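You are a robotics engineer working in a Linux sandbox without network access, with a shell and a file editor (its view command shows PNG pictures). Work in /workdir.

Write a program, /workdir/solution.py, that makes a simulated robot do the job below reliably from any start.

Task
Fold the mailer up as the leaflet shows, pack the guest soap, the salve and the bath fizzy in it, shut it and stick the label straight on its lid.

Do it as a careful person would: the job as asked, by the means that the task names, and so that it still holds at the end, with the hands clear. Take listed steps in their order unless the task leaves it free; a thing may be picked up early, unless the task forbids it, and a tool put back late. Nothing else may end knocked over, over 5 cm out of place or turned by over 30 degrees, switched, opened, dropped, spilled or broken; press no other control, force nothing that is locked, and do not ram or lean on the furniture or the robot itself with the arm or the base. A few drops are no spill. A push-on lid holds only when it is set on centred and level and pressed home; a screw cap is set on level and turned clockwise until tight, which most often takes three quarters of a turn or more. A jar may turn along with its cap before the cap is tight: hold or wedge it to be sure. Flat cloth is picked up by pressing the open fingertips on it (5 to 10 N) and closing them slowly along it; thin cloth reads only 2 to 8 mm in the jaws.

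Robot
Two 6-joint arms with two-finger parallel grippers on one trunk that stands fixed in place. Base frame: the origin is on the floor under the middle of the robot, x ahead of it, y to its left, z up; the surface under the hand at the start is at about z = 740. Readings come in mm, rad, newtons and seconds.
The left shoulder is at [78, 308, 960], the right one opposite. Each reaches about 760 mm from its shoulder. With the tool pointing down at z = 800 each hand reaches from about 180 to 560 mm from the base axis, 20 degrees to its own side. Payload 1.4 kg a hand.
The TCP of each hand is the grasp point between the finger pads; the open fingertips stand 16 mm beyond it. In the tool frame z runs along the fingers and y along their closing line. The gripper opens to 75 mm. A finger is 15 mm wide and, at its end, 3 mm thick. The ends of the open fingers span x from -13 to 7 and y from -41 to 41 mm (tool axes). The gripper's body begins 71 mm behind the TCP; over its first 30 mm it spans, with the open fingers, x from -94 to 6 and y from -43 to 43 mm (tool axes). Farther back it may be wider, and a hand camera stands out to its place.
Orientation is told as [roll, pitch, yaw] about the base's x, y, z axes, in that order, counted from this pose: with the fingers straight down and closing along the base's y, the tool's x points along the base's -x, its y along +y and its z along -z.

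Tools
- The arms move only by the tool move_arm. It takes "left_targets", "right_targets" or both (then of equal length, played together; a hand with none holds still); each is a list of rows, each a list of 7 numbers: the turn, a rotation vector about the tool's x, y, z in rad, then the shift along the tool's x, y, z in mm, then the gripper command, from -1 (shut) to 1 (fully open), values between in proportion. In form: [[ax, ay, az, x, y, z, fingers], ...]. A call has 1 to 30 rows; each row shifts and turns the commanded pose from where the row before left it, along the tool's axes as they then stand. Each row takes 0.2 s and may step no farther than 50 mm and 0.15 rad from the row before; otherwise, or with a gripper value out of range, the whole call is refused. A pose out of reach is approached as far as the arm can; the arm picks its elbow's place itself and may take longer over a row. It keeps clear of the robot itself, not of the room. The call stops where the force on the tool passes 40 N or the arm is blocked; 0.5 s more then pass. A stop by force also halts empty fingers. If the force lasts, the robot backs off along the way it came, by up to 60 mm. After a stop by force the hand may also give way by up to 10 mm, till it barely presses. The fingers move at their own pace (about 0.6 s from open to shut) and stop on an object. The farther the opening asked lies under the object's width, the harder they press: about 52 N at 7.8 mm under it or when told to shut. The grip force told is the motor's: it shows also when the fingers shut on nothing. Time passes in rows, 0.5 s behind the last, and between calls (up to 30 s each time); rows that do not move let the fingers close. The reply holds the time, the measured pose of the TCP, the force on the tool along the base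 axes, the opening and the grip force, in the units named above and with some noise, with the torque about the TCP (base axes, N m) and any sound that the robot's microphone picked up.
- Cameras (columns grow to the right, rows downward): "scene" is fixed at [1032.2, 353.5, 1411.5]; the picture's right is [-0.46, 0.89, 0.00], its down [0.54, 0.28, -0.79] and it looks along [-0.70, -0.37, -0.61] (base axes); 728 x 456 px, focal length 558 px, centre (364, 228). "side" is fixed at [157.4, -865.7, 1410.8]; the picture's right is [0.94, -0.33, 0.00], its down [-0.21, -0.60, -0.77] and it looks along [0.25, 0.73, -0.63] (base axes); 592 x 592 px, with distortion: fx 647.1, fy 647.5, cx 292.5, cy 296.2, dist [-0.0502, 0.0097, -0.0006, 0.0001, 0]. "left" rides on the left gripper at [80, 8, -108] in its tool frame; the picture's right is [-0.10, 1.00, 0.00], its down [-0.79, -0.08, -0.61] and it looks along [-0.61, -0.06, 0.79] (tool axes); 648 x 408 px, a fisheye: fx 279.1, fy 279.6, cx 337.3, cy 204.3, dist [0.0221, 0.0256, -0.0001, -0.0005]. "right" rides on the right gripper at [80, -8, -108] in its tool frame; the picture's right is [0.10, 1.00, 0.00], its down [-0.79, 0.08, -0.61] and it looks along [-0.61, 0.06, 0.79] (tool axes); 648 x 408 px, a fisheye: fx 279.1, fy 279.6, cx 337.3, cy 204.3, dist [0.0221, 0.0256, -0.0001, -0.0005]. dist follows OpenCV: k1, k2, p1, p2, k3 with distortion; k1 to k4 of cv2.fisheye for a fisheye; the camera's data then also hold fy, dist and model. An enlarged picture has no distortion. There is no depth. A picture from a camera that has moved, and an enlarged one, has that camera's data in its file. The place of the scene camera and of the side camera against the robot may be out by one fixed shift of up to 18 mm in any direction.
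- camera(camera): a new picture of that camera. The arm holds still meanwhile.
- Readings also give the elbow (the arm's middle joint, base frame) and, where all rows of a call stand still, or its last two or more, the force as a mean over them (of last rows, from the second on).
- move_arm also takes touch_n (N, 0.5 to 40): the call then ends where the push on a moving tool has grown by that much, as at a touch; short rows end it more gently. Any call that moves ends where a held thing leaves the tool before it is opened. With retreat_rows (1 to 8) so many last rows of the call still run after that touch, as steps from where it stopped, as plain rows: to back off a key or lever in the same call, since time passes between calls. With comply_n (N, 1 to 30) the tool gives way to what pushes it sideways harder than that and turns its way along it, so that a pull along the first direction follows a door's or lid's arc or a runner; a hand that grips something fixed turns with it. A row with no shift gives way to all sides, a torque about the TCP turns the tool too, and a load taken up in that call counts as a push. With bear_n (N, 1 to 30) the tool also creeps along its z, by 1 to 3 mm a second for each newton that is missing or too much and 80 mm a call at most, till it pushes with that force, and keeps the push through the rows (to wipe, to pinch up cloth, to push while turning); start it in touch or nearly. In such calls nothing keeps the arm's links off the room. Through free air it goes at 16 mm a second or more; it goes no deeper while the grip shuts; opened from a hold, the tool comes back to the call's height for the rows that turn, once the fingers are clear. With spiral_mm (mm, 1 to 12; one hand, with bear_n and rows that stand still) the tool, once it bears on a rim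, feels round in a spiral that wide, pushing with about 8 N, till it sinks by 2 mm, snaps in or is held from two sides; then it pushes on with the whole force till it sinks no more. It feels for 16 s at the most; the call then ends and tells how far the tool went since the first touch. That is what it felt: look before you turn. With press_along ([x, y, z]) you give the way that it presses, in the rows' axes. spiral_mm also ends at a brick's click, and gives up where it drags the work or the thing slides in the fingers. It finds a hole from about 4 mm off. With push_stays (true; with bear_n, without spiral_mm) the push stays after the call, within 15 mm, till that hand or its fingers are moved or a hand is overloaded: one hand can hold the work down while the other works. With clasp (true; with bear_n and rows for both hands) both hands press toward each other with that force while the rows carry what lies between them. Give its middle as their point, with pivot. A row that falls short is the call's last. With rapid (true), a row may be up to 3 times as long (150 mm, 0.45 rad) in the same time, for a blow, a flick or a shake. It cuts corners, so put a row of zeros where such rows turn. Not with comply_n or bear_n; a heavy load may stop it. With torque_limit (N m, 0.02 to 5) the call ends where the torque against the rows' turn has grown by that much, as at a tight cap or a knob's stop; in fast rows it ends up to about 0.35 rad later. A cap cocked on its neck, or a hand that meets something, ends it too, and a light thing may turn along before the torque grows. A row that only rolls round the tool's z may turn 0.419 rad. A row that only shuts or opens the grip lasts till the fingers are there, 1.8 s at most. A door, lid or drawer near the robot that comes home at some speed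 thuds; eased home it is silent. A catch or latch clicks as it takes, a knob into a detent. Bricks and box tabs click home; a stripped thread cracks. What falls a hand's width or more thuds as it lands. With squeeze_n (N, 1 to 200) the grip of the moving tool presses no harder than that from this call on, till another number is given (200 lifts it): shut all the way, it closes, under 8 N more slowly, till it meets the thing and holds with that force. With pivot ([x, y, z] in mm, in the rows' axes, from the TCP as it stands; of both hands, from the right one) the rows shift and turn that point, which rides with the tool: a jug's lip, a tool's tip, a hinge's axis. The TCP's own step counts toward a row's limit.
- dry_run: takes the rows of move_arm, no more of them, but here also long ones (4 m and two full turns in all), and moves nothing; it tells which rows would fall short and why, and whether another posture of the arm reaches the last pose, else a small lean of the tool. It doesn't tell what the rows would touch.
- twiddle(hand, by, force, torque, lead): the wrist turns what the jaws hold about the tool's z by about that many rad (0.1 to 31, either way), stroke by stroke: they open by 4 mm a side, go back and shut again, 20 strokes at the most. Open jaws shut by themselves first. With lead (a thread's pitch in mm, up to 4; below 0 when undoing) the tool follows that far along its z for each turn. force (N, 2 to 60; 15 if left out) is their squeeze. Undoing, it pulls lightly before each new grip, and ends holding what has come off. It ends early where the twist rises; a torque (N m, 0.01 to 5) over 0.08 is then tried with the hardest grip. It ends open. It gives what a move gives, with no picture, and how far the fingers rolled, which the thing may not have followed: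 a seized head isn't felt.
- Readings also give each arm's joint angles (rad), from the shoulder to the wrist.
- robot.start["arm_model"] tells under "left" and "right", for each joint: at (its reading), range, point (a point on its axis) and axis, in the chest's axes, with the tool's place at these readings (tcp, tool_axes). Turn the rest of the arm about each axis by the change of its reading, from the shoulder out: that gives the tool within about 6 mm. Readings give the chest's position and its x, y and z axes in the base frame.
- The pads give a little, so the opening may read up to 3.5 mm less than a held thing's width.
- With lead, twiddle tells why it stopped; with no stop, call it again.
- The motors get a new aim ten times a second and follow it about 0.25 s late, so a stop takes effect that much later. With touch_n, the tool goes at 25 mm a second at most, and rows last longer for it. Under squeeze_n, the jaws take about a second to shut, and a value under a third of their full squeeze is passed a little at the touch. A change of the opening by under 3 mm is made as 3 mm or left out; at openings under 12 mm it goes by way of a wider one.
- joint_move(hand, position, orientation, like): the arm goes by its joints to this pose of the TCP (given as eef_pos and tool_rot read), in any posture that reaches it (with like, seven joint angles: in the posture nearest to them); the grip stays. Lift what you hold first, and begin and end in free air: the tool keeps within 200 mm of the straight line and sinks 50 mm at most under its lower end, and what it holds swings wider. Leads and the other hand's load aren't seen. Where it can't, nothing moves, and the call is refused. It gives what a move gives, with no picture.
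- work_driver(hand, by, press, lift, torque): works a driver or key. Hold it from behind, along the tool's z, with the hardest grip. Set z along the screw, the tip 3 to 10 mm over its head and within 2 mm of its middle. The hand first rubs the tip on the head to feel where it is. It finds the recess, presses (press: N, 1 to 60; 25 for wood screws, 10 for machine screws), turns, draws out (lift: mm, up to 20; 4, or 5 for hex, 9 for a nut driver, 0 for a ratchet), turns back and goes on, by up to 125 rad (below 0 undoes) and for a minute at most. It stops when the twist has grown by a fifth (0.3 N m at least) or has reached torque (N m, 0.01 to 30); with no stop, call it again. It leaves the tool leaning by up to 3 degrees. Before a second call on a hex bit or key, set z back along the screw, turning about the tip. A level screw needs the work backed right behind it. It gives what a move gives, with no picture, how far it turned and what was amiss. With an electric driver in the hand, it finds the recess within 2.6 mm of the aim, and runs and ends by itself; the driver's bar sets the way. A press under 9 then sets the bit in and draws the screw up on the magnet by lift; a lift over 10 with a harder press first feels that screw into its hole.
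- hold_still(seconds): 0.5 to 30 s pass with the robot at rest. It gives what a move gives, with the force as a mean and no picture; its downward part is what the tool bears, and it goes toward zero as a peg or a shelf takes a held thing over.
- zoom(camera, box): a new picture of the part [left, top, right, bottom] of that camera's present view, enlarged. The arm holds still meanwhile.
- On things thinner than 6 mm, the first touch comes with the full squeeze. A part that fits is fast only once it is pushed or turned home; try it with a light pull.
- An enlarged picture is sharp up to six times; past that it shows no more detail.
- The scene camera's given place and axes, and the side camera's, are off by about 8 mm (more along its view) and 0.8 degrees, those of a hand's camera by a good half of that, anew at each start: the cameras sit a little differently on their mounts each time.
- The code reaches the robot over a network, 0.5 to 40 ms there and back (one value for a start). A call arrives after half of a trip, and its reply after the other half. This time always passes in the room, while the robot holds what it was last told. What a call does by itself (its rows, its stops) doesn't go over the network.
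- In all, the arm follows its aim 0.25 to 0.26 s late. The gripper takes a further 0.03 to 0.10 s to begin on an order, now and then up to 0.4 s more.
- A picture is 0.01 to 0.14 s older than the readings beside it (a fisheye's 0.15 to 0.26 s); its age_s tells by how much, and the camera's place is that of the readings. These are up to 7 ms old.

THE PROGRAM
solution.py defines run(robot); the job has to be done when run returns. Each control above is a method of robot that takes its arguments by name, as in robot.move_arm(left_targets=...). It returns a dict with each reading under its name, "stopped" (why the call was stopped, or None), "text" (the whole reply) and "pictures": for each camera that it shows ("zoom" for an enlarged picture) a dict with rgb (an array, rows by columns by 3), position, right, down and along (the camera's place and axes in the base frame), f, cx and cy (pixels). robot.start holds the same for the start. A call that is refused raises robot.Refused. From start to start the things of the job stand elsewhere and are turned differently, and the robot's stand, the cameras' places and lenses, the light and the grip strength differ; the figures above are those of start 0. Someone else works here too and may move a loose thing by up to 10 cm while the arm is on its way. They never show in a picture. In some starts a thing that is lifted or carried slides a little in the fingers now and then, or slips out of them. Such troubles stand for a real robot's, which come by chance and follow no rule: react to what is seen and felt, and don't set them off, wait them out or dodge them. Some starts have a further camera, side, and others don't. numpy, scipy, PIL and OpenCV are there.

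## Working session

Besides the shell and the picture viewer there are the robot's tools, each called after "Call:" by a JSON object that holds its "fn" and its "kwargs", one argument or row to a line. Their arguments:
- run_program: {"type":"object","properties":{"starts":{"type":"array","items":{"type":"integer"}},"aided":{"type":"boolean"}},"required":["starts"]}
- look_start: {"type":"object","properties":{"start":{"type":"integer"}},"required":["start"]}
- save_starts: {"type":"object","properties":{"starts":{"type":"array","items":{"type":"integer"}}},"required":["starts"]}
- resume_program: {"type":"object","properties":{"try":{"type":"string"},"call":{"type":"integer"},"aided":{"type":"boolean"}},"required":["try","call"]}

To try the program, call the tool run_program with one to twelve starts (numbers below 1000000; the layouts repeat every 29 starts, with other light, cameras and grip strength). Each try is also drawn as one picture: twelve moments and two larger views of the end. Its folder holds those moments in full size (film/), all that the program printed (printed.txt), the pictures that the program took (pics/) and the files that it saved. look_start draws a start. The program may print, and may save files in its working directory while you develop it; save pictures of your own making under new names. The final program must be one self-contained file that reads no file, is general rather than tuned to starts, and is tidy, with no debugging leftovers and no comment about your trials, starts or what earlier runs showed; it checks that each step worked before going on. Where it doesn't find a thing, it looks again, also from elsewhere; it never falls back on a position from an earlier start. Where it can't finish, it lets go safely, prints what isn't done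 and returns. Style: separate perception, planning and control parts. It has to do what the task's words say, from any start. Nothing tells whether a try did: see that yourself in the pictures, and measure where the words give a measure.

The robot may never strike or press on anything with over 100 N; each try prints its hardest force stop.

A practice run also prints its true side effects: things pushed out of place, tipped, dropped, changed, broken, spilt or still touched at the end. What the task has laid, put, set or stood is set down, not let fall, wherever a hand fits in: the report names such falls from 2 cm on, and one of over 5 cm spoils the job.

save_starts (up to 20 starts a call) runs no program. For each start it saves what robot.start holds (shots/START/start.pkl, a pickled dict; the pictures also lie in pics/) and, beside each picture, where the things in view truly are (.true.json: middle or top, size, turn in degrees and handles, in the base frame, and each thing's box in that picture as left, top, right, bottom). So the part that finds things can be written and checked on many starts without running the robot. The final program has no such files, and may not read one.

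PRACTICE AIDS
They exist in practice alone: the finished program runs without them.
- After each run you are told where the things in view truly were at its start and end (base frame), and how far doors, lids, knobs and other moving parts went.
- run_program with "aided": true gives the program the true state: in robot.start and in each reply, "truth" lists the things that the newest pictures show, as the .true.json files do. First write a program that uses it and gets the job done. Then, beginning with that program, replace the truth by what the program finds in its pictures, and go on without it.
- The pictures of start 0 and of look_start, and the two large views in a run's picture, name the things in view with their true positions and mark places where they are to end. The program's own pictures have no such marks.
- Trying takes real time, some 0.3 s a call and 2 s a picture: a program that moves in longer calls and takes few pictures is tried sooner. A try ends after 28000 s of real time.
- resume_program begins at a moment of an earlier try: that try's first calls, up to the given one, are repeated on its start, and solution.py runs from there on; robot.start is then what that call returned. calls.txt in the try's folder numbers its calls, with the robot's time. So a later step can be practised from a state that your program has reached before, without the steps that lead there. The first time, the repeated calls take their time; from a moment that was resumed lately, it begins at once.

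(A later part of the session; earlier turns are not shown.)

View /workdir/tmp/m.png

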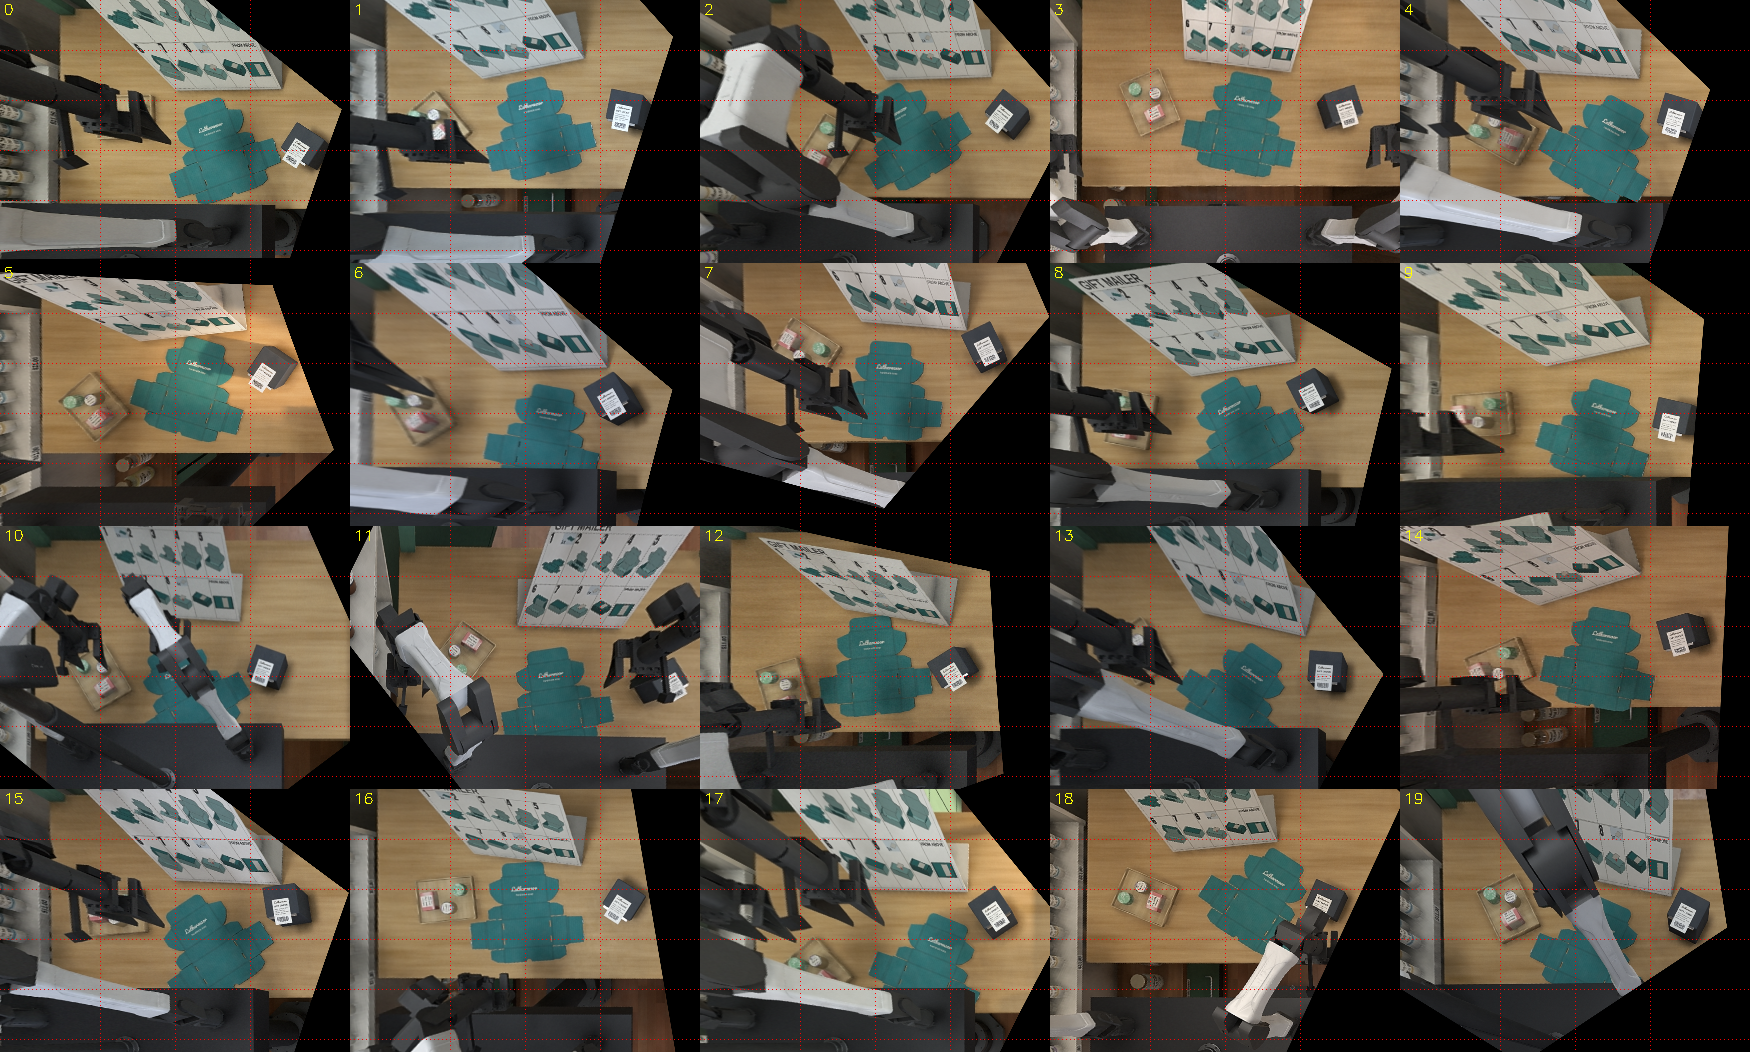

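```bash
cd /workdir
cat > src/00_head.py <<'EOF'
"""Fold a gift mailer, pack it, shut it and label it.

Lengths are in mm.  A pose is a 4 x 4 matrix.  A hand's pose is that of its fingertips, with the
tool's axes.  The box frame lies on the table under the middle of the mailer's bottom, with X to
the right and Y towards the lid.
"""
import cv2
import numpy as np
from scipy import ndimage
from scipy.optimize import least_squares

TABLE_Z = 740.0
HANDS = ("left", "right")
SIDE = {"left": -1, "right": 1}
OTHER = {"left": "right", "right": "left"}


class Failure(Exception):
    """A step that could not be done."""


# ======================================================================================
# Geometry
# ======================================================================================

def unit(v):
    v = np.asarray(v, float)
    return v / (np.linalg.norm(v, axis=-1, keepdims=True) + 1e-12)


def sind(degrees):
    return np.sin(np.radians(degrees))


def cosd(degrees):
    return np.cos(np.radians(degrees))


def rotation(vector):
    return cv2.Rodrigues(np.asarray(vector, float))[0]


def rotation_vector(matrix):
    axis = np.array([matrix[2, 1] - matrix[1, 2], matrix[0, 2] - matrix[2, 0],
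                     matrix[1, 0] - matrix[0, 1]]) / 2
    sine = np.linalg.norm(axis)
    return axis * np.arctan2(sine, (np.trace(matrix) - 1) / 2) / max(sine, 1e-12)


def pose(position=(0, 0, 0), axes=None):
    result = np.eye(4)
    result[:3, 3] = position
    if axes is not None:
        result[:3, :3] = axes
    return result


def inverse(frame):
    return pose(-frame[:3, :3].T @ frame[:3, 3], frame[:3, :3].T)


def apply(frame, points):
    return np.asarray(points, float) @ frame[:3, :3].T + frame[:3, 3]


def on_table(x, y, yaw):
    """The frame that lies on the table at x, y, turned by yaw degrees."""
    return pose((x, y, TABLE_Z), rotation((0, 0, np.radians(yaw))))


def place_of(frame):
    """x, y and yaw of a frame that lies on the table."""
    return np.array([frame[0, 3], frame[1, 3], np.degrees(np.arctan2(frame[1, 0], frame[0, 0]))])


def turn_about(point, axis, degrees):
    axes = rotation(unit(axis) * np.radians(degrees))
    return pose(point - axes @ np.asarray(point, float), axes)


def blend(first, second, share):
    turn = rotation_vector(first[:3, :3].T @ second[:3, :3])
    return pose(first[:3, 3] + share * (second[:3, 3] - first[:3, 3]),
                first[:3, :3] @ rotation(share * turn))


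def separation(first, second):
    """Distance (mm) and angle (rad) between two poses."""
    return (np.linalg.norm(first[:3, 3] - second[:3, 3]),
            np.linalg.norm(rotation_vector(first[:3, :3].T @ second[:3, :3])))


def arc(x, y, radius, start, end, count=5):
    return [(x + radius * cosd(a), y + radius * sind(a)) for a in np.linspace(start, end, count)]


EOF
cat > src/10_mailer.py <<'EOF'
# ======================================================================================
# The mailer: its panels as they lie in the flat blank
# ======================================================================================

CARD = 3.0


class Panel:
    """A stiff piece of the blank; it rises about a crease through `hinge` on its parent."""

    def __init__(self, parent, hinge, outward, outline):
        self.parent = parent
        self.hinge = np.array([*hinge, CARD / 2])
        self.axis = np.cross([*outward, 0], [0, 0, 1.0])
        self.outline = np.array(outline, float)


def make_panels():
    def both_halves(half):
        return half + [(-x, y) for x, y in half[::-1] if abs(x) > 1e-6]

    panels = {
        "bottom": Panel(None, (0, 0), (0, 1), both_halves([(98, -56.5), (98, 56.5)])),
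        "front": Panel("bottom", (0, -56.5), (0, -1),
                       both_halves(arc(0, -114.3, 11, 90, 0) + [(95, -114.3), (95, -56.5)])),
        "back": Panel("bottom", (0, 56.5), (0, 1), both_halves([(95, 56.5), (95, 114.3)])),
        "lid": Panel("back", (0, 114.3), (0, 1), both_halves([(87, 114.3), (87, 223)])),
        "tuck": Panel("lid", (0, 223), (0, 1), both_halves([(82, 223)] + arc(60, 252, 22, 0, 90))),
    }
    ear = [(95, 59.5), (142, 59.5), (147, 64.5), (147, 96), (122, 110), (95, 112)]
    wings = [
        ("front ear", "front", 95, [(x, -y) for x, y in ear[::-1]]),
        ("back ear", "back", 95, ear),
        ("outer", "bottom", 98, [(98, -56.5), (101, -57.7), (156.5, -57.7), (156.5, 57.7),
                                 (101, 57.7), (98, 56.5)]),
        ("top", "{} outer", 156.5, [(156.5, -54), (162, -54), (162, 54), (156.5, 54)]),
        ("inner", "{} top", 162, [(162, -54), (218.5, -50.5), (218.5, 50.5), (162, 54)]),
        ("flap", "lid", 87, [(87, 116), (95, 117.5), (105, 123), (115, 132.5), (125, 145.5),
                             (135, 162), (135, 199), (87, 216)]),
    ]
    for hand, side in SIDE.items():
        for name, parent, crease, outline in wings:
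            panels[f"{hand} {name}"] = Panel(parent.format(hand), (side * crease, 0), (side, 0),
                                             [(side * x, y) for x, y in outline[::side]])
    return panels


PANELS = make_panels()
SLOTS = [np.array([(89, 18), (93.5, 18), (93.5, 41), (89, 41)]) * (sx, sy)
         for sx in (-1, 1) for sy in (-1, 1)]


def panel_frames(angles):
    """Where each panel of the flat blank is carried by the given crease angles (degrees)."""
    frames = {"bottom": np.eye(4)}
    for name, panel in PANELS.items():
        if panel.parent:
            frames[name] = frames[panel.parent] @ turn_about(panel.hinge, panel.axis,
                                                             angles.get(name, 0.0))
    return frames


EOF
cat > src/20_arm.py <<'EOF'
# ======================================================================================
# The arms: kinematics, and what lies between their readings and the truth
# ======================================================================================

JOINT_LOW = np.array([-2.583, -1.536, 0.035, -1.536, 0.035, -2.059])
JOINT_HIGH = np.array([3.019, 2.059, 3.054, 1.536, 3.107, 2.059])
SHOULDER = np.array([60.0, -300.0, 960.0])
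UPPER_ARM, FOREARM, FOREARM_BEND, WRIST_LINK = 264.0, 252.24, 0.2402, 74.3
TIP_FROM_TCP = np.array([-5.0, 0.0, 16.0])
TIP_FROM_WRIST = np.array([44.0, 0.0, 166.1]) + TIP_FROM_TCP
FULL_GAP = 75.0
MIRROR = np.diag([1.0, -1.0, 1.0, 1.0])


def as_right(hand, frame):
    """The left arm is the mirror image of the right one."""
    return MIRROR @ frame @ MIRROR if hand == "left" else frame


def joint_angles(hand, tip):
    """The six joint angles for a fingertip pose; the elbow is straight where it is too far."""
    tip = as_right(hand, tip)
    across, _, along = tip[:3, :3].T
    wrist = apply(tip, -TIP_FROM_WRIST) - SHOULDER
    outward = unit([wrist[0], wrist[1], 0])
    normal = np.array([-outward[1], outward[0], 0])
    pitch = np.arctan2(along @ outward, along[2]) % (2 * np.pi)
    swivel = np.cos(pitch) * outward - [0, 0, np.sin(pitch)]
    reach = wrist @ outward - WRIST_LINK * np.sin(pitch) - 20
    height = wrist[2] - WRIST_LINK * np.cos(pitch)
    elbow = np.arccos(np.clip((reach ** 2 + height ** 2 - UPPER_ARM ** 2 - FOREARM ** 2)
                              / (2 * UPPER_ARM * FOREARM), -1, 1))
    shoulder = np.arctan2(reach, height) - np.arctan2(FOREARM * np.sin(elbow),
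                                                      UPPER_ARM + FOREARM * np.cos(elbow))
    return np.array([np.arctan2(outward[1], outward[0]), shoulder, elbow + FOREARM_BEND,
                     pitch - shoulder - elbow - FOREARM_BEND,
                     np.pi / 2 - np.arcsin(np.clip(along @ normal, -1, 1)),
                     np.arctan2(-swivel @ tip[:3, 1], swivel @ across)])


def joint_margin(hand, tip):
    """How far (rad) the nearest joint is from its end; below zero the pose is out of reach."""
    angles = joint_angles(hand, tip)
    return min((angles - JOINT_LOW).min(), (JOINT_HIGH - angles).min(),
               angles[2] - FOREARM_BEND - 0.15)


def arm_chain(angles):
    """Fingertip pose of the right arm, and a point on and the direction of each joint's axis."""
    links = ((0, 0, 0), (20, 0, 0), (0, 0, UPPER_ARM), (-60, 0, 245), (0, 0, WRIST_LINK), (0, 0, 0))
    point, axes, points, directions = SHOULDER, np.eye(3), [], []
    for link, axis, angle in zip(links, (2, 1, 1, 1, 0, 2), angles - [0, 0, 0, 0, np.pi / 2, 0]):
        point = point + axes @ link
        points.append(point)
        directions.append(axes[:, axis])
        axes = axes @ rotation(np.eye(3)[axis] * angle)
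    return pose(point + axes @ TIP_FROM_WRIST, axes), np.array(points), np.array(directions)


def gravity_torques(angles):
    """Roughly what the arm's own weight puts on each joint (N m)."""
    tip, points, directions = arm_chain(angles)
    centres = np.array([points[0], points[1:3].mean(0), points[2:4].mean(0),
                        points[4] - 50 * directions[4], points[4], apply(tip, (-39, 0, -116))])
    weights = np.triu(np.tile([0, 13.7, 9.8, 4.5, 3.9, 5.9], (6, 1)))
    moments = (weights @ centres - weights.sum(1)[:, None] * points) / 1000
    return moments[:, 0] * directions[:, 1] - moments[:, 1] * directions[:, 0]


class ArmModel:
    """Joint offsets, sag and play of one arm, and how its base and its camera really sit."""

    SPREAD = np.r_[0.5, 1, 1, 4, 3, 3,                 # joint offsets, degrees
                   0.01, 0.1, 0.15, 0.5, 0.5, 0.01,    # sag, degrees per N m
                   0.01, 0.01, 0.01, 0.25, 0.25, 0.01, # play, degrees
                   15, 15, 10, 0.4, 0.4, 0.4,          # base, mm and degrees
                   3, 3, 3, 0.5, 0.5, 0.5]             # camera, mm and degrees

    def __init__(self, hand, mount):
        self.hand = hand
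        self.mount = mount
        self.errors = np.zeros(len(self.SPREAD))

    def tip_at(self, angles, torques):
        offset, sag, play, base, _ = self.errors.reshape(5, 6)
        tip = arm_chain(angles + np.radians(offset + sag * torques + play * np.tanh(torques / 0.1)))[0]
        tilt = rotation(np.radians(base[3:]))
        return as_right(self.hand, pose(SHOULDER - tilt @ SHOULDER + base[:3], tilt) @ tip)

    def camera_on(self, tip):
        slip = self.errors[-6:]
        return tip @ self.mount @ pose(slip[:3], rotation(np.radians(slip[3:])))

    def true_pose(self, read):
        angles = joint_angles(self.hand, read)
        return self.tip_at(angles, gravity_torques(angles))

    def read_pose(self, true):
        read = true
        for _ in range(4):
            read = read @ inverse(self.true_pose(read)) @ true
        return read


def calibrate(models, sightings, blank):
    """Fit the arm models to (hand, read pose, camera pose in the box frame) triples.

    Returns the blank's frame and the root mean square of what is left unexplained (mm).
    """
    postures = [joint_angles(hand, read) for hand, read, _ in sightings]
    torques = [gravity_torques(angles) for angles in postures]

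    def misfit(x):
        for hand, share in zip(HANDS, x[3:].reshape(2, -1)):
            models[hand].errors = share * ArmModel.SPREAD
        box, rows = on_table(*x[:3]), []
        for (hand, _, seen), angles, torque in zip(sightings, postures, torques):
            gap = inverse(box @ seen) @ models[hand].camera_on(models[hand].tip_at(angles, torque))
            rows += [apply(gap, (0, 0, 150)) - (0, 0, 150), 150 * rotation_vector(gap[:3, :3])]
        return np.r_[np.ravel(rows) / 0.4, x[3:]]

    fit = least_squares(misfit, np.r_[place_of(blank), np.zeros(2 * len(ArmModel.SPREAD))],
                        loss="soft_l1", f_scale=2.5, max_nfev=25, ftol=1e-4)
    left_over = misfit(fit.x)[:6 * len(sightings)] * 0.4
    return on_table(*fit.x[:3]), float(np.sqrt(np.mean(left_over ** 2)))


EOF
cat > src/30_view.py <<'EOF'
# ======================================================================================
# Perception
# ======================================================================================

class View:
    """A picture with its lens, and its camera's pose (x right, y down, z along the view)."""

    def __init__(self, picture):
        self.rgb = np.asarray(picture["rgb"], np.float32)
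        self.size = np.array(self.rgb.shape[1::-1])
        self.focal = np.array([picture["f"], picture.get("fy") or picture["f"]])
        self.centre = np.array([picture["cx"], picture["cy"]]) - 0.5
        self.model = picture.get("model")
        self.dist = np.array(picture.get("dist", ()), float)
        u, _, vt = np.linalg.svd(np.array([picture[k] for k in ("right", "down", "along")]).T)
        self.pose = pose(picture["position"], u @ vt)

    def fisheye_gain(self, angle):
        return 1 + sum(k * angle ** (2 * n + 2) for n, k in enumerate(self.dist))

    def pixels(self, points):
        local = apply(inverse(self.pose), points)
        if self.model == "fisheye":
            radius = np.linalg.norm(local[..., :2], axis=-1, keepdims=True) + 1e-9
            angle = np.arctan2(radius, local[..., 2:])
            flat = local[..., :2] / radius * angle * self.fisheye_gain(np.minimum(angle, 1.5))
        else:
            flat = local[..., :2] / np.maximum(local[..., 2:], 1.0)
            if self.dist.any():
                k1, k2, p1, p2, k3 = self.dist
                r2 = np.minimum((flat ** 2).sum(-1, keepdims=True), 1.5)
                flat = (flat * (1 + k1 * r2 + k2 * r2 ** 2 + k3 * r2 ** 3
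                                + 2 * (flat @ (p2, p1))[..., None]) + r2 * (p2, p1))
        return self.centre + self.focal * flat

    def local_rays(self, pixels):
        flat = (np.asarray(pixels, float).reshape(-1, 2) - self.centre) / self.focal
        if self.model == "fisheye":
            radius = np.linalg.norm(flat, axis=1, keepdims=True) + 1e-9
            angle = radius
            for _ in range(12):
                angle = radius / self.fisheye_gain(angle)
            return np.c_[flat / radius * np.sin(angle), np.cos(angle)]
        if self.dist.any():
            flat = cv2.undistortPoints(flat[:, None], np.eye(3), self.dist)[:, 0]
        return unit(np.c_[flat, np.ones(len(flat))])

    def on_level(self, pixels, z):
        """Where the rays through these pixels meet the level plane at height z."""
        rays = self.local_rays(pixels) @ self.pose[:3, :3].T
        return self.pose[:3, 3] + rays * ((z - self.pose[2, 3]) / np.minimum(rays[:, 2:], -0.02))

    def shows(self, pixels, border=3):
        inside = ((pixels >= border) & (pixels < self.size - border)).all(-1)
        if self.model == "fisheye":
            inside &= np.linalg.norm((pixels - self.centre) / self.focal, axis=-1) < 1.13
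        return inside


def sample(image, pixels):
    """Interpolated values of an image at a two-dimensional array of pixels."""
    pixels = np.asarray(pixels, np.float32)
    return cv2.remap(image, pixels[..., 0], pixels[..., 1], cv2.INTER_LINEAR)


def is_teal(rgb):
    red, green, blue = np.moveaxis(rgb, -1, 0)
    return (green > 1.2 * red) & (blue > 1.12 * red) & (green - red > 9) & (blue > 0.8 * green)


def is_wood(rgb):
    red, green, blue = np.moveaxis(rgb, -1, 0)
    return (red > 1.25 * blue) & (red > 1.03 * green) & (green > 1.05 * blue) & (red > 45)


class Outline:
    """Signed distance from the edge of the flat blank, in the box frame."""

    ORIGIN, SCALE = np.array([-330, -220]), 4

    def __init__(self):
        mask = np.zeros((620 * self.SCALE, 660 * self.SCALE), np.uint8)
        shapes = [(panel.outline, 1) for panel in PANELS.values()] + [(slot, 0) for slot in SLOTS]
        for shape, value in shapes:
            corners = np.round((shape - self.ORIGIN) * self.SCALE * 16).astype(np.int32)
            cv2.fillPoly(mask, [corners], value, shift=4)
        inside, outside = (cv2.distanceTransform(m, cv2.DIST_L2, 0) for m in (mask, 1 - mask))
        self.field = cv2.GaussianBlur(np.where(mask, 1 - inside, outside), (0, 0), 1) / self.SCALE

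    def distance(self, points):
        cells = (points[..., :2] - self.ORIGIN) * self.SCALE
        return ndimage.map_coordinates(self.field, [cells[..., 1], cells[..., 0]], order=1,
                                       mode="nearest", output=float)


OUTLINE = Outline()


def table_grid(step, z=TABLE_Z):
    x, y = np.meshgrid(np.arange(0, 900, step), np.arange(-750, 750, step), indexing="ij")
    return np.stack([x, y, np.full(x.shape, z)], -1).astype(float)


def find_blank(views):
    """The flat blank's frame, roughly, and the share of it that was seen to be teal."""
    step, half = 5, 60
    grid = table_grid(step)
    votes = np.zeros(grid.shape[:2], np.float32)
    for view in views:
        pixels = view.pixels(grid)
        colours = sample(cv2.GaussianBlur(view.rgb, (0, 0), 1), pixels)
        votes += view.shows(pixels) * (1.0 * is_teal(colours) - is_wood(colours))
    votes = np.pad(np.clip(votes, -1, 1), half)
    offsets = step * np.stack(np.mgrid[-half:half + 1, -half:half + 1], -1)
    best = (-np.inf, None)
    for yaw in range(-180, 180, 3):
        distance = OUTLINE.distance(offsets @ on_table(0, 0, yaw)[:2, :2])
        template = ((distance < 0) - 0.5 * ((distance > 0) & (distance < 20))).astype(np.float32)
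        scores = cv2.matchTemplate(votes, template, cv2.TM_CCORR) / np.abs(template).sum()
        cell = np.unravel_index(scores.argmax(), scores.shape)
        if scores[cell] > best[0]:
            best = (scores[cell], on_table(*grid[cell][:2], yaw))
    return best[1], best[0]


def teal_borders(view):
    """Subpixel points where teal card ends against the wooden table."""
    image = cv2.GaussianBlur(view.rgb, (0, 0), 0.6)
    teal = is_teal(image).astype(np.uint8)
    contours = [c[:, 0] for c in cv2.findContours(teal, cv2.RETR_LIST, cv2.CHAIN_APPROX_NONE)[0]
                if len(c) > 30]
    if not contours:
        return np.zeros((0, 2))
    points = np.vstack(contours)
    slope = np.stack(np.gradient(cv2.GaussianBlur(teal.astype(np.float32), (0, 0), 1.5))[::-1], -1)
    normals = -unit(slope[points[:, 1], points[:, 0]])
    steps = np.arange(-4, 9.01, 0.5)
    colours = sample(image, points[:, None] + steps[:, None] * normals[:, None])
    beyond = colours[:, -4:].mean(1)
    cool = colours[..., 1:].sum(-1) - colours[..., 0] * (beyond[:, 1:].sum(-1) / (beyond[:, 0] + 1e-3))[:, None]
    cool /= np.maximum(cool[:, :3].mean(1, keepdims=True), 1.0)
    rows, cross = np.arange(len(points)), np.argmax(cool < 0.5, 1)
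    before, after = cool[rows, cross - 1], cool[rows, cross]
    shift = steps[cross - 1] + 0.5 * (before - 0.5) / np.maximum(before - after, 1e-6)
    return (points + shift[:, None] * normals)[is_wood(beyond) & (cross > 3) & (cross < 14)]


def locate_camera(view, blank):
    """The camera's pose in the frame of the flat blank, or None if the outline does not fit."""
    borders = teal_borders(view)
    if len(borders) < 200:
        return None
    rays, guess = view.local_rays(borders), inverse(blank) @ view.pose
    reach = np.linalg.norm(guess[:3, 3])

    def moved(x):
        return pose(guess[:3, 3] + x[:3], rotation(x[3:] / reach) @ guess[:3, :3])

    def misfit(x, stiffness):
        camera = moved(x)
        directions = rays @ camera[:3, :3].T
        ranges = (CARD - camera[2, 3]) / np.minimum(directions[:, 2], -0.05)
        distances = OUTLINE.distance(camera[:3, 3] + directions * ranges[:, None])
        return np.r_[distances * np.median(ranges) / ranges, stiffness * x]

    x = np.zeros(6)
    for tolerance, stiffness in ((10, 1), (3, 0.3), (1, 0.03), (0.4, 0.003)):
        x = least_squares(misfit, x, loss="cauchy", f_scale=tolerance, args=(stiffness,),
                          max_nfev=30).x
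    fitting = np.abs(misfit(x, 0)[:-6]) < 1.2
    return moved(x) if fitting.sum() > 200 and fitting.mean() > 0.55 else None


EOF
cat > src/50_control.py <<'EOF'
# ======================================================================================
# Control
# ======================================================================================

def read_tip(reply, hand):
    """A hand's fingertip pose as its motors tell it."""
    roll, pitch, yaw = reply[f"{hand}_tool_rot"]
    axes = (rotation((0, 0, yaw)) @ rotation((0, pitch, 0)) @ rotation((roll, 0, 0))
            @ np.diag([-1.0, 1.0, -1.0]))
    return pose(reply[f"{hand}_eef_pos"], axes) @ pose(TIP_FROM_TCP)


class Rig:
    """Moves the hands to true poses and takes pictures whose cameras stand at true poses."""

    ROW_SECONDS, ROW_TURN, ROWS_PER_CALL = 0.2, 0.13, 30

    def __init__(self, robot):
        self.robot = robot
        self.readings = {k: v for k, v in robot.start.items() if k != "pictures"}
        self.lenses = {name: View(picture) for name, picture in robot.start["pictures"].items()}
        self.fixed = {name: np.eye(4) for name in self.lenses if name not in HANDS}
        self.command = {hand: self.read(hand) for hand in HANDS}
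        self.opening = {hand: FULL_GAP for hand in HANDS}
        self.models = {hand: ArmModel(hand, inverse(self.read(hand)) @ self.lenses[hand].pose)
                       for hand in HANDS}

    def read(self, hand):
        return read_tip(self.readings, hand)

    def tip(self, hand):
        return self.models[hand].true_pose(self.read(hand))

    def aim(self, hand):
        return self.models[hand].true_pose(self.command[hand])

    def gap(self, hand):
        return self.readings[f"{hand}_finger_gap"]

    def force(self, hand):
        return np.array(self.readings[f"{hand}_contact_force"])

    def note(self, reply):
        self.readings.update({k: v for k, v in reply.items() if k != "pictures"})
        return reply["stopped"]

    def camera_pose(self, camera):
        if camera in HANDS:
            return self.models[camera].camera_on(self.tip(camera))
        return self.fixed[camera] @ self.lenses[camera].pose

    def look(self, camera, points=None):
        """A new picture; with points, an enlarged one that just holds them."""
        lens = self.lenses[camera]
        told = self.read(camera) @ self.models[camera].mount if camera in HANDS else lens.pose
        true = self.camera_pose(camera)
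        if points is None:
            view = View(self.robot.camera(camera=camera)["pictures"][camera])
        else:
            pixels = lens.pixels(apply(lens.pose @ inverse(true), points))
            low = np.clip(pixels.min(0), 0, lens.size - 24)
            high = np.clip(pixels.max(0), low + 24, lens.size)
            box = [int(v) for v in (*low, *high)]
            view = View(self.robot.zoom(camera=camera, box=box)["pictures"]["zoom"])
        view.pose = true @ inverse(told) @ view.pose
        return view

    def wait(self, seconds=0.5):
        self.note(self.robot.hold_still(seconds=seconds))

    def move(self, paths, speed=150.0, **options):
        """Play a list of (true pose, opening) for one hand or both; returns why it stopped."""
        aims = {hand: [] for hand in paths}
        last = {hand: (self.aim(hand), self.opening[hand]) for hand in paths}
        for index in range(max(map(len, paths.values()))):
            goal = {hand: path[min(index, len(path) - 1)] for hand, path in paths.items()}
            spans = np.array([separation(last[hand][0], goal[hand][0]) for hand in paths])
            count = max(1, int(np.ceil((spans / (speed * self.ROW_SECONDS, self.ROW_TURN)).max())))
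            for hand in paths:
                (start, was), (end, opening) = last[hand], goal[hand]
                aims[hand] += [(self.models[hand].read_pose(blend(start, end, share)),
                                was + share * (opening - was))
                               for share in np.arange(1, count + 1) / count]
            last = goal
        for first in range(0, len(next(iter(aims.values()))), self.ROWS_PER_CALL):
            stopped = self.play({hand: rows[first:first + self.ROWS_PER_CALL]
                                 for hand, rows in aims.items()}, **options)
            if stopped:
                return stopped
        return None

    def play(self, aims, **options):
        """One call of move_arm through these (read pose, opening) rows."""
        trails, targets = {}, {}
        for hand, rows in aims.items():
            trails[hand] = [self.command[hand]] + [aim for aim, _ in rows]
            steps = [inverse(a) @ b for a, b in zip(trails[hand], trails[hand][1:])]
            targets[f"{hand}_targets"] = [
                [*rotation_vector(step[:3, :3]).tolist(), *step[:3, 3].tolist(),
                 float(np.clip(2 * opening / FULL_GAP - 1, -1, 1))]
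                for step, (_, opening) in zip(steps, rows)]
        stopped = self.note(self.robot.move_arm(**targets, **options))
        for hand, rows in aims.items():
            self.command[hand], self.opening[hand] = rows[-1]
            if stopped:
                self.command[hand], row = nearest_on(trails[hand], self.read(hand))
                self.opening[hand] = rows[row][1]
        return stopped


def nearest_on(trail, reached):
    """The pose on a trail of poses that lies nearest to the reached one, and its row."""
    shares = np.linspace(0, 1, 21)
    candidates = [(blend(a, b, share), row)
                  for row, (a, b) in enumerate(zip(trail, trail[1:])) for share in shares]
    return min(candidates, key=lambda c: np.hypot(*np.multiply(separation(c[0], reached), (1, 100))))


EOF
cat > src/40_plan.py <<'EOF'
# ======================================================================================
# Planning
# ======================================================================================

def grip(position, heading=-90.0, lean=(0.0, 0.0)):
    """A fingertip pose.

    With the fingers straight down, `heading` is the direction (degrees from X) in which the
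    camera stands out; the hand is then leant over its tips by `lean` degrees towards X and Y.
    """
    upright = np.array([[cosd(heading), sind(heading), 0], [sind(heading), -cosd(heading), 0],
                        [0, 0, -1]]).T
    return pose(position, rotation(np.radians([-lean[1], lean[0], 0])) @ upright)


def rest_pose(hand):
    return grip((290, -SIDE[hand] * 310, TABLE_Z + 220), 180)


def swing(hand, start, end):
    """Poses on a straight line whose turn follows the joints, so that none runs into its end."""
    first, last = joint_angles(hand, start), joint_angles(hand, end)
    count = max(1, int(np.ceil(np.abs(last - first).max() / 0.37)))
    return [pose(blend(start, end, share)[:3, 3],
                 as_right(hand, arm_chain(first + share * (last - first))[0])[:3, :3])
            for share in np.arange(1, count) / count] + [end]


def survey_poses(hand, blank):
    """Varied poses from which a hand's camera sees most of the flat blank."""
    side = SIDE[hand]
    x, y, _ = apply(blank, (0, 40, 0))
    x = np.clip(x, 320, 440)
    wishes = [(30, 0, 150, 0, (0, 0)), (20, 60, 105, 0, (35, 0)), (-10, 90, 105, 60, (35, -10)),
              (-10, 0, 115, 95, (10, 10)), (10, -50, 105, 50, (-20, 0)), (40, 0, 110, 10, (0, -25)),
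              (30, 90, 105, -50, (15, -10)), (0, 60, 110, -30, (20, 20)), (10, -30, 105, 20, (25, 15))]
    frame = on_table(x, y, -90)
    poses = [frame @ grip((side * aside, ahead, up), -90 + side * turn, (side * lean[0], lean[1]))
             for ahead, aside, up, turn, lean in wishes]
    return [p for p in poses if joint_margin(hand, p) > 0.08]


EOF
cat > src/60_job.py <<'EOF'
# ======================================================================================
# The job
# ======================================================================================

class Job:
    def __init__(self, robot):
        self.rig = Rig(robot)
        self.box = None
        self.angles = {}

    def travel(self, goals, opening=0.0):
        rig = self.rig
        paths = {hand: [(p, opening) for p in swing(hand, rig.aim(hand), goal)]
                 for hand, goal in goals.items()}
        return rig.move(paths, 200)

    def survey(self):
        rig = self.rig
        self.travel({hand: rest_pose(hand) for hand in HANDS})
        blank, score = find_blank([rig.look(camera) for camera in rig.lenses])
        sightings = []
        for hand in HANDS:
            for goal in survey_poses(hand, blank):
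                self.travel({hand: goal})
                rig.wait()
                seen = locate_camera(rig.look(hand), blank)
                if seen is not None:
                    sightings.append((hand, rig.read(hand), seen))
            self.travel({hand: rest_pose(hand)})
        self.box, error = calibrate(rig.models, sightings, blank)
        self.sightings = sightings
        print("survey", round(score, 2), len(sightings), round(error, 2), place_of(self.box).round(1))
        corners = apply(self.box, [(x, y, 0) for x in (-230, 230) for y in (-130, 280)])
        for camera in rig.fixed:
            view = rig.look(camera, corners)
            seen = locate_camera(view, self.box)
            if seen is not None:
                rig.fixed[camera] = self.box @ seen @ inverse(view.pose)


EOF
cat > exp/dev.py <<'EOF'
import pickle, base64, zlib
np.set_printoptions(suppress=True, linewidth=170, precision=1)
SHORT={'front wall':'front','back wall':'back','lid':'lid'}
def tname(n):
    n=n.replace('mailer ','')
    return SHORT.get(n,n.replace('wall top','top').replace(' wall','').replace('dust flap','flap').replace('lid ','').replace('tuck flap','tuck'))
def abbr(n): return ''.join(w[0] for w in n.split()) if ' ' in n else n
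class Counter:
    def __init__(s,robot,n=0): s._r=robot; s.n=n; s.start=robot.start; s.Refused=robot.Refused; s.truth=robot.start.get('truth',[]); s.log=open('log.txt','w')
    def __getattr__(s,k):
        f=getattr(s._r,k)
        def g(**kw):
            r=f(**kw); s.n+=1
            if 'truth' in r: s.truth=r['truth']
            extra=[l for l in r['text'].split('\n') if not l.startswith(('left_','right_','clock','chest','left joints','right joints','taken')) and 'times;' not in l]
            if extra and k!='dry_run': say('   [%d]'%s.n,' | '.join(extra)[:170])
            return r
        return g
LOG=[]
def say(*a):
    LOG.append(' '.join(str(x) for x in a)); open('log.txt','w').write('\n'.join(LOG)+'\n')
print=say
def tangles(job): return {tname(t['name']):t['now'] for t in job.rig.robot.truth if 'now' in t}
def tbox(job):
    for t in job.rig.robot.truth:
        if t['name']=='mailer': return np.array([*t['centre'],t['yaw'],t['tilt']])
def status(job,tag,hands=HANDS):
    r=job.rig
    say(tag,*[f"{h[0].upper()}{apply(inverse(job.box),r.tip(h)[:3,3])} F{(r.force(h)@job.box[:3,:3]).round(0)} g{r.gap(h)}" for h in hands],'|',' '.join(f'{abbr(k)}={v:.0f}' for k,v in tangles(job).items() if abs(v)>0.5),'| box',tbox(job))
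NP=[0]
def peek(job,tag,at=(0,0,30),rad=150,cams=None):
    ims=[]
    for c in cams or job.rig.fixed:
        v=job.rig.look(c,None if c in HANDS else apply(job.box,np.array(at)+rad*np.r_[np.eye(3),-np.eye(3)]*[1,1,.6]))
        ims.append(cv2.resize(v.rgb,(int(v.size[0]*400/v.size[1]),400),interpolation=cv2.INTER_AREA))
    NP[0]+=1; cv2.imwrite(f'p{NP[0]:02d}_{tag}.png',np.hstack(ims)[:,:,::-1].astype(np.uint8))
def checkpoint(job,name):
    job.rig.wait(); r=job.rig
    lens={k:{**v.__dict__,'rgb':None} for k,v in r.lenses.items()}
    st=dict(n=r.robot.n,rig={k:v for k,v in r.__dict__.items() if k not in('robot','lenses','models')},lens=lens,models={h:m.__dict__ for h,m in r.models.items()},job={k:v for k,v in job.__dict__.items() if k!='rig'})
    pickle.dump(st,open(f'ck_{name}.pkl','wb')); say('CHECKPOINT',name,'call',r.robot.n)
def make(cls,d): o=cls.__new__(cls); o.__dict__.update(d); return o
def begin(robot):
    if not STATE: return Job(Counter(robot))
    st=pickle.loads(zlib.decompress(base64.b64decode(STATE)))
    rig=make(Rig,st['rig']); rig.robot=Counter(robot,st['n']); rig.lenses={k:make(View,v) for k,v in st['lens'].items()}; rig.models={k:make(ArmModel,v) for k,v in st['models'].items()}
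    job=make(Job,st['job']); job.rig=rig; return job
EOF
cat > build.py <<'EOF'
import sys, glob, base64, zlib, pickle
# build.py [experiment.py [checkpoint.pkl]]
src=''.join(open(f).read() for f in sorted(glob.glob('/workdir/src/*.py')))
open('/workdir/lib.py','w').write(src)
if len(sys.argv)>1:
    st=''
    if len(sys.argv)>2:
        raw=open(sys.argv[2],'rb').read(); st=base64.b64encode(zlib.compress(raw)).decode(); print('resume at call',pickle.loads(raw)['n'])
    src+=f'\nSTATE="{st}"\n'+open('/workdir/exp/dev.py').read()+open(sys.argv[1]).read()
else: src=src.rstrip()+'\n'
compile(src,'solution.py','exec'); open('/workdir/solution.py','w').write(src)
EOF
cat > last.sh <<'EOF'
#!/bin/bash
# last.sh [cols] [width]: print log of the newest run, montage of its peeks in tmp/m.png
cd /workdir; D=$(ls -d runs/* | tail -1); echo $D $(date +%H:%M); cat $D/log.txt | cut -c1-230; tail -5 $D/printed.txt | cut -c1-200
ls $D/p[0-9]*.png >/dev/null 2>&1 && python3 mont.py tmp/m.png ${1:-2} ${2:-800} $D/p[0-9]*.png
EOF
chmod +x last.sh
cat > exp/e3.py <<'EOF'
def run(robot):
    job=begin(robot); job.survey()
    for h in HANDS: say(h,job.rig.models[h].errors.round(2).tolist())
    say(tbox(job)); checkpoint(job,'survey')
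EOF
python3 build.py exp/e3.py; python3 - <<'EOF'
from lib import *
import pickle,json,time
for s in range(20):
    d=pickle.load(open(f'shots/{s}/start.pkl','rb')); t=json.load(open(f'shots/{s}/pics/000_scene.true.json'))['things'][0]
    t0=time.time(); b,sc=find_blank([View(p) for p in d['pictures'].values()])
    print(s,(place_of(b)-[*t['centre'][:2],t['yaw']]).round(),round(sc,2),[len(survey_poses(h,b)) for h in HANDS],[locate_camera(View(p),b) is not None for p in d['pictures'].values()],round(time.time()-t0,1))
EOF
```

```text
0 [  8. -10.  -2.] 0.88 [3, 9] [True, True, True, True] 0.6
1 [-3.  2. -2.] 0.94 [4, 5] [True, True, True, True] 0.6
2 [13.  7.  2.] 0.91 [3, 7] [True, True, True, True] 0.6
3 [ 8. -1.  0.] 0.88 [4, 5] [True, True, True, True] 0.6
4 [7. 5. 1.] 0.9 [5, 8] [True, True, True, True] 0.6
5 [-12.   9.  -1.] 0.91 [4, 5] [False, True, True, True] 0.6
6 [ 4. 20. -2.] 0.9 [7, 8] [True, True, True, True] 0.6
7 [-6. -2.  2.] 0.84 [4, 5] [True, True, True, False] 0.6
8 [3. 4. 1.] 0.89 [7, 9] [True, True, True, True] 0.5
9 [ 1.  8. -1.] 0.88 [7, 8] [True, True, True, True] 0.5
10 [ 2. -5. -2.] 0.85 [7, 8] [True, True, True, True] 0.6
11 [-10.  -5.  -1.] 0.87 [7, 9] [False, True, True, True] 0.6
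12 [6. 1. 1.] 0.9 [5, 5] [False, True, True, True] 0.6
13 [ 2. 11. -2.] 0.91 [8, 8] [True, True, True, True] 0.6
14 [-12.  24.  -1.] 0.9 [3, 6] [True, True, True, True] 0.6
15 [ 3.  8. -0.] 0.88 [4, 9] [True, True, True, True] 0.6
16 [-12. -16.   2.] 0.9 [4, 5] [True, True, True, True] 0.6
17 [6. 1. 1.] 0.87 [4, 9] [True, True, True, True] 0.6
18 [ 7. -7. -1.] 0.91 [3, 6] [True, True, True, True] 0.6
19 [ 4. -4. -0.] 0.77 [7, 8] [True, True, True, True] 0.6
```

Call:
{"fn": "run_program", "kwargs": {
  "starts": [3],
  "aided": true
}}

```text
start 3: the program ran to its end; ended at 41 s after 37 calls; force stops 0; side effects: none; picture: runs/006_start3/film.png
truly, at the start (base frame, mm): mailer middle [417.0, -44.0, 741.0], turned -102.0 degrees; guest soap middle [525.0, 282.0, 757.0], turned 115.0 degrees; mailer inside top [420.0, -45.0, 743.0], turned -102.0 degrees; salve middle [602.0, 278.0, 756.0], turned 107.0 degrees; bath fizzy middle [620.0, 357.0, 756.0], turned -68.0 degrees; label middle [502.0, -438.0, 815.0], turned -72.0 degrees; body wash bottle middle [249.0, 667.0, 1155.0], turned 3.0 degrees; body wash bottle middle [368.0, 668.0, 1155.0], turned -3.0 degrees; body lotion bottle middle [249.0, 666.0, 842.0], turned 0.0 degrees; body wash bottle middle [309.0, 713.0, 1155.0], turned -1.0 degrees; body lotion bottle middle [132.0, 661.0, 842.0], turned 1.0 degrees; body lotion bottle middle [367.0, 664.0, 842.0], turned 1.0 degrees; body lotion bottle middle [310.0, 706.0, 842.0], turned 7.0 degrees; body wash bottle middle [426.0, 713.0, 1155.0], turned 7.0 degrees; body wash bottle middle [485.0, 672.0, 1155.0], turned 0.0 degrees; body lotion bottle middle [74.0, 706.0, 842.0], turned 5.0 degrees
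truly, at the end (base frame, mm): mailer middle [417.0, -44.0, 741.0], turned -102.0 degrees; guest soap middle [525.0, 282.0, 757.0], turned 115.0 degrees; mailer inside top [420.0, -45.0, 743.0], turned -102.0 degrees; salve middle [602.0, 278.0, 756.0], turned 107.0 degrees; bath fizzy middle [620.0, 357.0, 756.0], turned -68.0 degrees; label middle [502.0, -438.0, 815.0], turned -72.0 degrees; mailer right inner wall middle [378.0, -232.0, 741.0], turned to 0.0 degrees (shut 90.0, open 0.0); mailer right wall top middle [384.0, -201.0, 741.0], turned to 0.0 degrees (shut 90.0, open 0.0); mailer right front ear middle [310.0, -144.0, 741.0], turned to -0.0 degrees (shut 90.0, open 0.0); mailer right outer wall middle [391.0, -169.0, 741.0], turned to -0.0 degrees (shut 90.0, open 0.0); mailer right back ear middle [475.0, -179.0, 741.0], turned to 0.0 degrees (shut 90.0, open 0.0); mailer left front ear middle [358.0, 90.0, 741.0], turned to -0.0 degrees (shut 90.0, open 0.0); mailer left inner wall middle [455.0, 144.0, 741.0], turned to 0.0 degrees (shut 90.0, open 0.0); label feeder middle [538.0, -426.0, 777.0], turned -72.0 degrees; mailer left wall top middle [449.0, 112.0, 741.0], turned to 0.0 degrees (shut 90.0, open 0.0); mailer left outer wall middle [442.0, 81.0, 741.0], turned to -0.0 degrees (shut 90.0, open 0.0)
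truly, parts that move: mailer right inner wall turns from 90 (shut) to 0 (open) degrees: 0 at the start, 0 to 0 on the way, 0 at the end; mailer right wall top turns from 90 (shut) to 0 (open) degrees: 0 at the start, 0 to 0 on the way, 0 at the end; mailer right front ear turns from 90 (shut) to 0 (open) degrees: -0 at the start, -0 to -0 on the way, -0 at the end; mailer right outer wall turns from 90 (shut) to 0 (open) degrees: -0 at the start, -0 to -0 on the way, -0 at the end; mailer right back ear turns from 90 (shut) to 0 (open) degrees: 0 at the start, 0 to 0 on the way, 0 at the end; mailer left front ear turns from 90 (shut) to 0 (open) degrees: -0 at the start, -0 to -0 on the way, -0 at the end; mailer left inner wall turns from 90 (shut) to 0 (open) degrees: 0 at the start, 0 to 0 on the way, 0 at the end; mailer left wall top turns from 90 (shut) to 0 (open) degrees: 0 at the start, 0 to 0 on the way, 0 at the end
```

```bash
cd /workdir; ./last.sh; tail -2 $(ls -d runs/* | tail -1)/calls.txt
```

```text
runs/006_start3 08:21
survey 0.91 9 0.21 [ 417.5  -46.6 -101.6]
left [-0.1, -0.04, -0.12, 1.73, -0.57, 2.34, -0.0, 0.01, -0.03, 0.18, 0.1, 0.0, 0.0, -0.0, -0.0, 0.01, 0.13, -0.0, 5.96, 0.09, -2.47, -0.28, -0.14, -0.06, -2.29, 4.73, 7.15, 0.44, 0.12, 0.2]
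right [-0.03, 0.25, -0.67, -1.49, -0.25, -2.77, 0.0, 0.02, 0.07, 0.28, -0.03, -0.0, -0.0, 0.0, -0.0, -0.0, 0.11, 0.0, -5.96, 0.09, -2.06, -0.25, -0.28, -0.02, 1.01, 4.99, 4.12, -0.23, -0.14, -0.3]
[ 417.  -44.  741. -102.    0.]
CHECKPOINT survey call 37
36 40.4 s zoom
37 41.5 s hold_still
```

```bash
cd /workdir; cat >> exp/dev.py <<'EOF'
def fing(p,gap,toward):
    """pose such that the inner face of the finger on the `toward` side is at p's position"""
    s=np.sign(p[:3,1]@np.array(toward,float)); return p@pose((0,-s*gap/2,0))
def mv(job,speed=60,L=None,R=None,**kw):
    paths={}
    for h,pp in(('left',L),('right',R)):
        if pp is None: continue
        if not isinstance(pp,list): pp=[pp]
        g=job.rig.opening[h]; out=[]
        for p in pp:
            if isinstance(p,tuple): p,g=p
            m=joint_margin(h,job.box@p)
            if m<0.03: say('  !! margin',h,round(m,2),joint_angles(h,job.box@p).round(2).tolist())
            out.append((job.box@p,g))
        paths[h]=out
    return job.rig.move(paths,speed,**kw)
def tr(job,L=None,R=None,g=0):
    return job.travel({h:job.box@p for h,p in(('left',L),('right',R)) if p is not None},g)
EOF
cat > exp/e4.py <<'EOF'
def run(robot):
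    job=begin(robot); rig=job.rig
    Lp=lambda z:grip((-70,0,z),-90,(-25,-10)); Rp=lambda z:grip((70,0,z),-90,(25,-10))
    tr(job,Lp(60),Rp(60)); mv(job,80,Lp(10),Rp(10))
    for z in (6,4,2,0,-3): mv(job,30,Lp(z),Rp(z)); status(job,f'z{z}')
    job.box=on_table(385,0,-90); mv(job,40,Lp(-3),Rp(-3)); status(job,'dragged')
    mv(job,80,Lp(-8),Rp(50)); status(job,'held')
    checkpoint(job,'held')
    G=30
    F=lambda x,z,l=45:(fing(grip((x,0,z),-90,(l,0)),G,(1,0,0)),G)
    mv(job,150,R=[F(230,40),F(230,8)]); mv(job,30,R=F(230,-1)); status(job,'down')
    peek(job,'down',(200,0,10),60)
    for x in (220,217,214): mv(job,20,R=F(x,-1)); status(job,f'x{x}')
    peek(job,'push',(200,0,10),60)
    for a in (3,6,10,15,20):
        mv(job,20,R=F(98+116*cosd(a),116*sind(a))); status(job,f'a{a}')
        if a in(6,20): peek(job,f'a{a}',(170,0,20),80)
EOF
python3 build.py exp/e4.py runs/006_start3/ck_survey.pkl
```

```text
resume at call 37
```

Call:
{"fn": "resume_program", "kwargs": {
  "try": "006_start3",
  "call": 37,
  "aided": true
}}

```text
start 3: the program ran to its end; ended at 64 s after 28 calls; force stops 0; side effects: wj mailer is still touched; picture: runs/007_start3/film.png
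truly, at the start (base frame, mm): mailer middle [417.0, -44.0, 741.0], turned -102.0 degrees; guest soap middle [525.0, 282.0, 757.0], turned 115.0 degrees; mailer inside top [420.0, -45.0, 743.0], turned -102.0 degrees; salve middle [602.0, 278.0, 756.0], turned 107.0 degrees; bath fizzy middle [620.0, 357.0, 756.0], turned -68.0 degrees; label middle [502.0, -438.0, 815.0], turned -72.0 degrees; body wash bottle middle [249.0, 667.0, 1155.0], turned 3.0 degrees; body wash bottle middle [368.0, 668.0, 1155.0], turned -3.0 degrees; body lotion bottle middle [249.0, 666.0, 842.0], turned 0.0 degrees; body wash bottle middle [309.0, 713.0, 1155.0], turned -1.0 degrees; body lotion bottle middle [132.0, 661.0, 842.0], turned 1.0 degrees; body lotion bottle middle [367.0, 664.0, 842.0], turned 1.0 degrees; body lotion bottle middle [310.0, 706.0, 842.0], turned 7.0 degrees; body wash bottle middle [426.0, 713.0, 1155.0], turned 7.0 degrees; body wash bottle middle [485.0, 672.0, 1155.0], turned 0.0 degrees; body lotion bottle middle [74.0, 706.0, 842.0], turned 5.0 degrees
truly, at the end (base frame, mm): mailer middle [400.0, -10.0, 741.0], turned -97.0 degrees; guest soap middle [525.0, 282.0, 757.0], turned 115.0 degrees; mailer inside top [404.0, -10.0, 743.0], turned -97.0 degrees; salve middle [602.0, 278.0, 756.0], turned 107.0 degrees; bath fizzy middle [620.0, 357.0, 756.0], turned -68.0 degrees; label middle [502.0, -438.0, 815.0], turned -72.0 degrees; mailer left outer wall middle [416.0, 117.0, 742.0], turned to 0.0 degrees (shut 90.0, open 0.0); mailer right inner wall middle [376.0, -200.0, 742.0], turned to 0.0 degrees (shut 90.0, open 0.0); mailer right wall top middle [380.0, -168.0, 742.0], turned to -0.0 degrees (shut 90.0, open 0.0); mailer left front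 ear middle [332.0, 120.0, 742.0], turned to 0.0 degrees (shut 90.0, open 0.0); mailer right outer wall middle [384.0, -136.0, 742.0], turned to 0.0 degrees (shut 90.0, open 0.0); mailer left wall top middle [420.0, 149.0, 742.0], turned to -0.0 degrees (shut 90.0, open 0.0); mailer front wall middle [316.0, 1.0, 742.0], turned to 0.0 degrees (shut 90.0, open 0.0); mailer left back ear middle [499.0, 99.0, 742.0], turned to 0.0 degrees (shut 90.0, open 0.0); mailer left inner wall middle [424.0, 180.0, 742.0], turned to -0.0 degrees (shut 90.0, open 0.0); mailer right back ear middle [469.0, -139.0, 742.0], turned to 0.0 degrees (shut 90.0, open 0.0)
truly, parts that move: mailer right inner wall turns from 90 (shut) to 0 (open) degrees: 0 at the start, 0 to 0 on the way, 0 at the end; mailer right wall top turns from 90 (shut) to 0 (open) degrees: 0 at the start, 0 to 0 on the way, -0 at the end; mailer right front ear turns from 90 (shut) to 0 (open) degrees: -0 at the start, -0 to -0 on the way, 0 at the end; mailer right outer wall turns from 90 (shut) to 0 (open) degrees: -0 at the start, -0 to -0 on the way, 0 at the end; mailer right back ear turns from 90 (shut) to 0 (open) degrees: 0 at the start, 0 to 0 on the way, 0 at the end; mailer left front ear turns from 90 (shut) to 0 (open) degrees: -0 at the start, -0 to -0 on the way, 0 at the end; mailer left inner wall turns from 90 (shut) to 0 (open) degrees: 0 at the start, 0 to 0 on the way, -0 at the end; mailer left wall top turns from 90 (shut) to 0 (open) degrees: 0 at the start, 0 to 0 on the way, -0 at the end
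```

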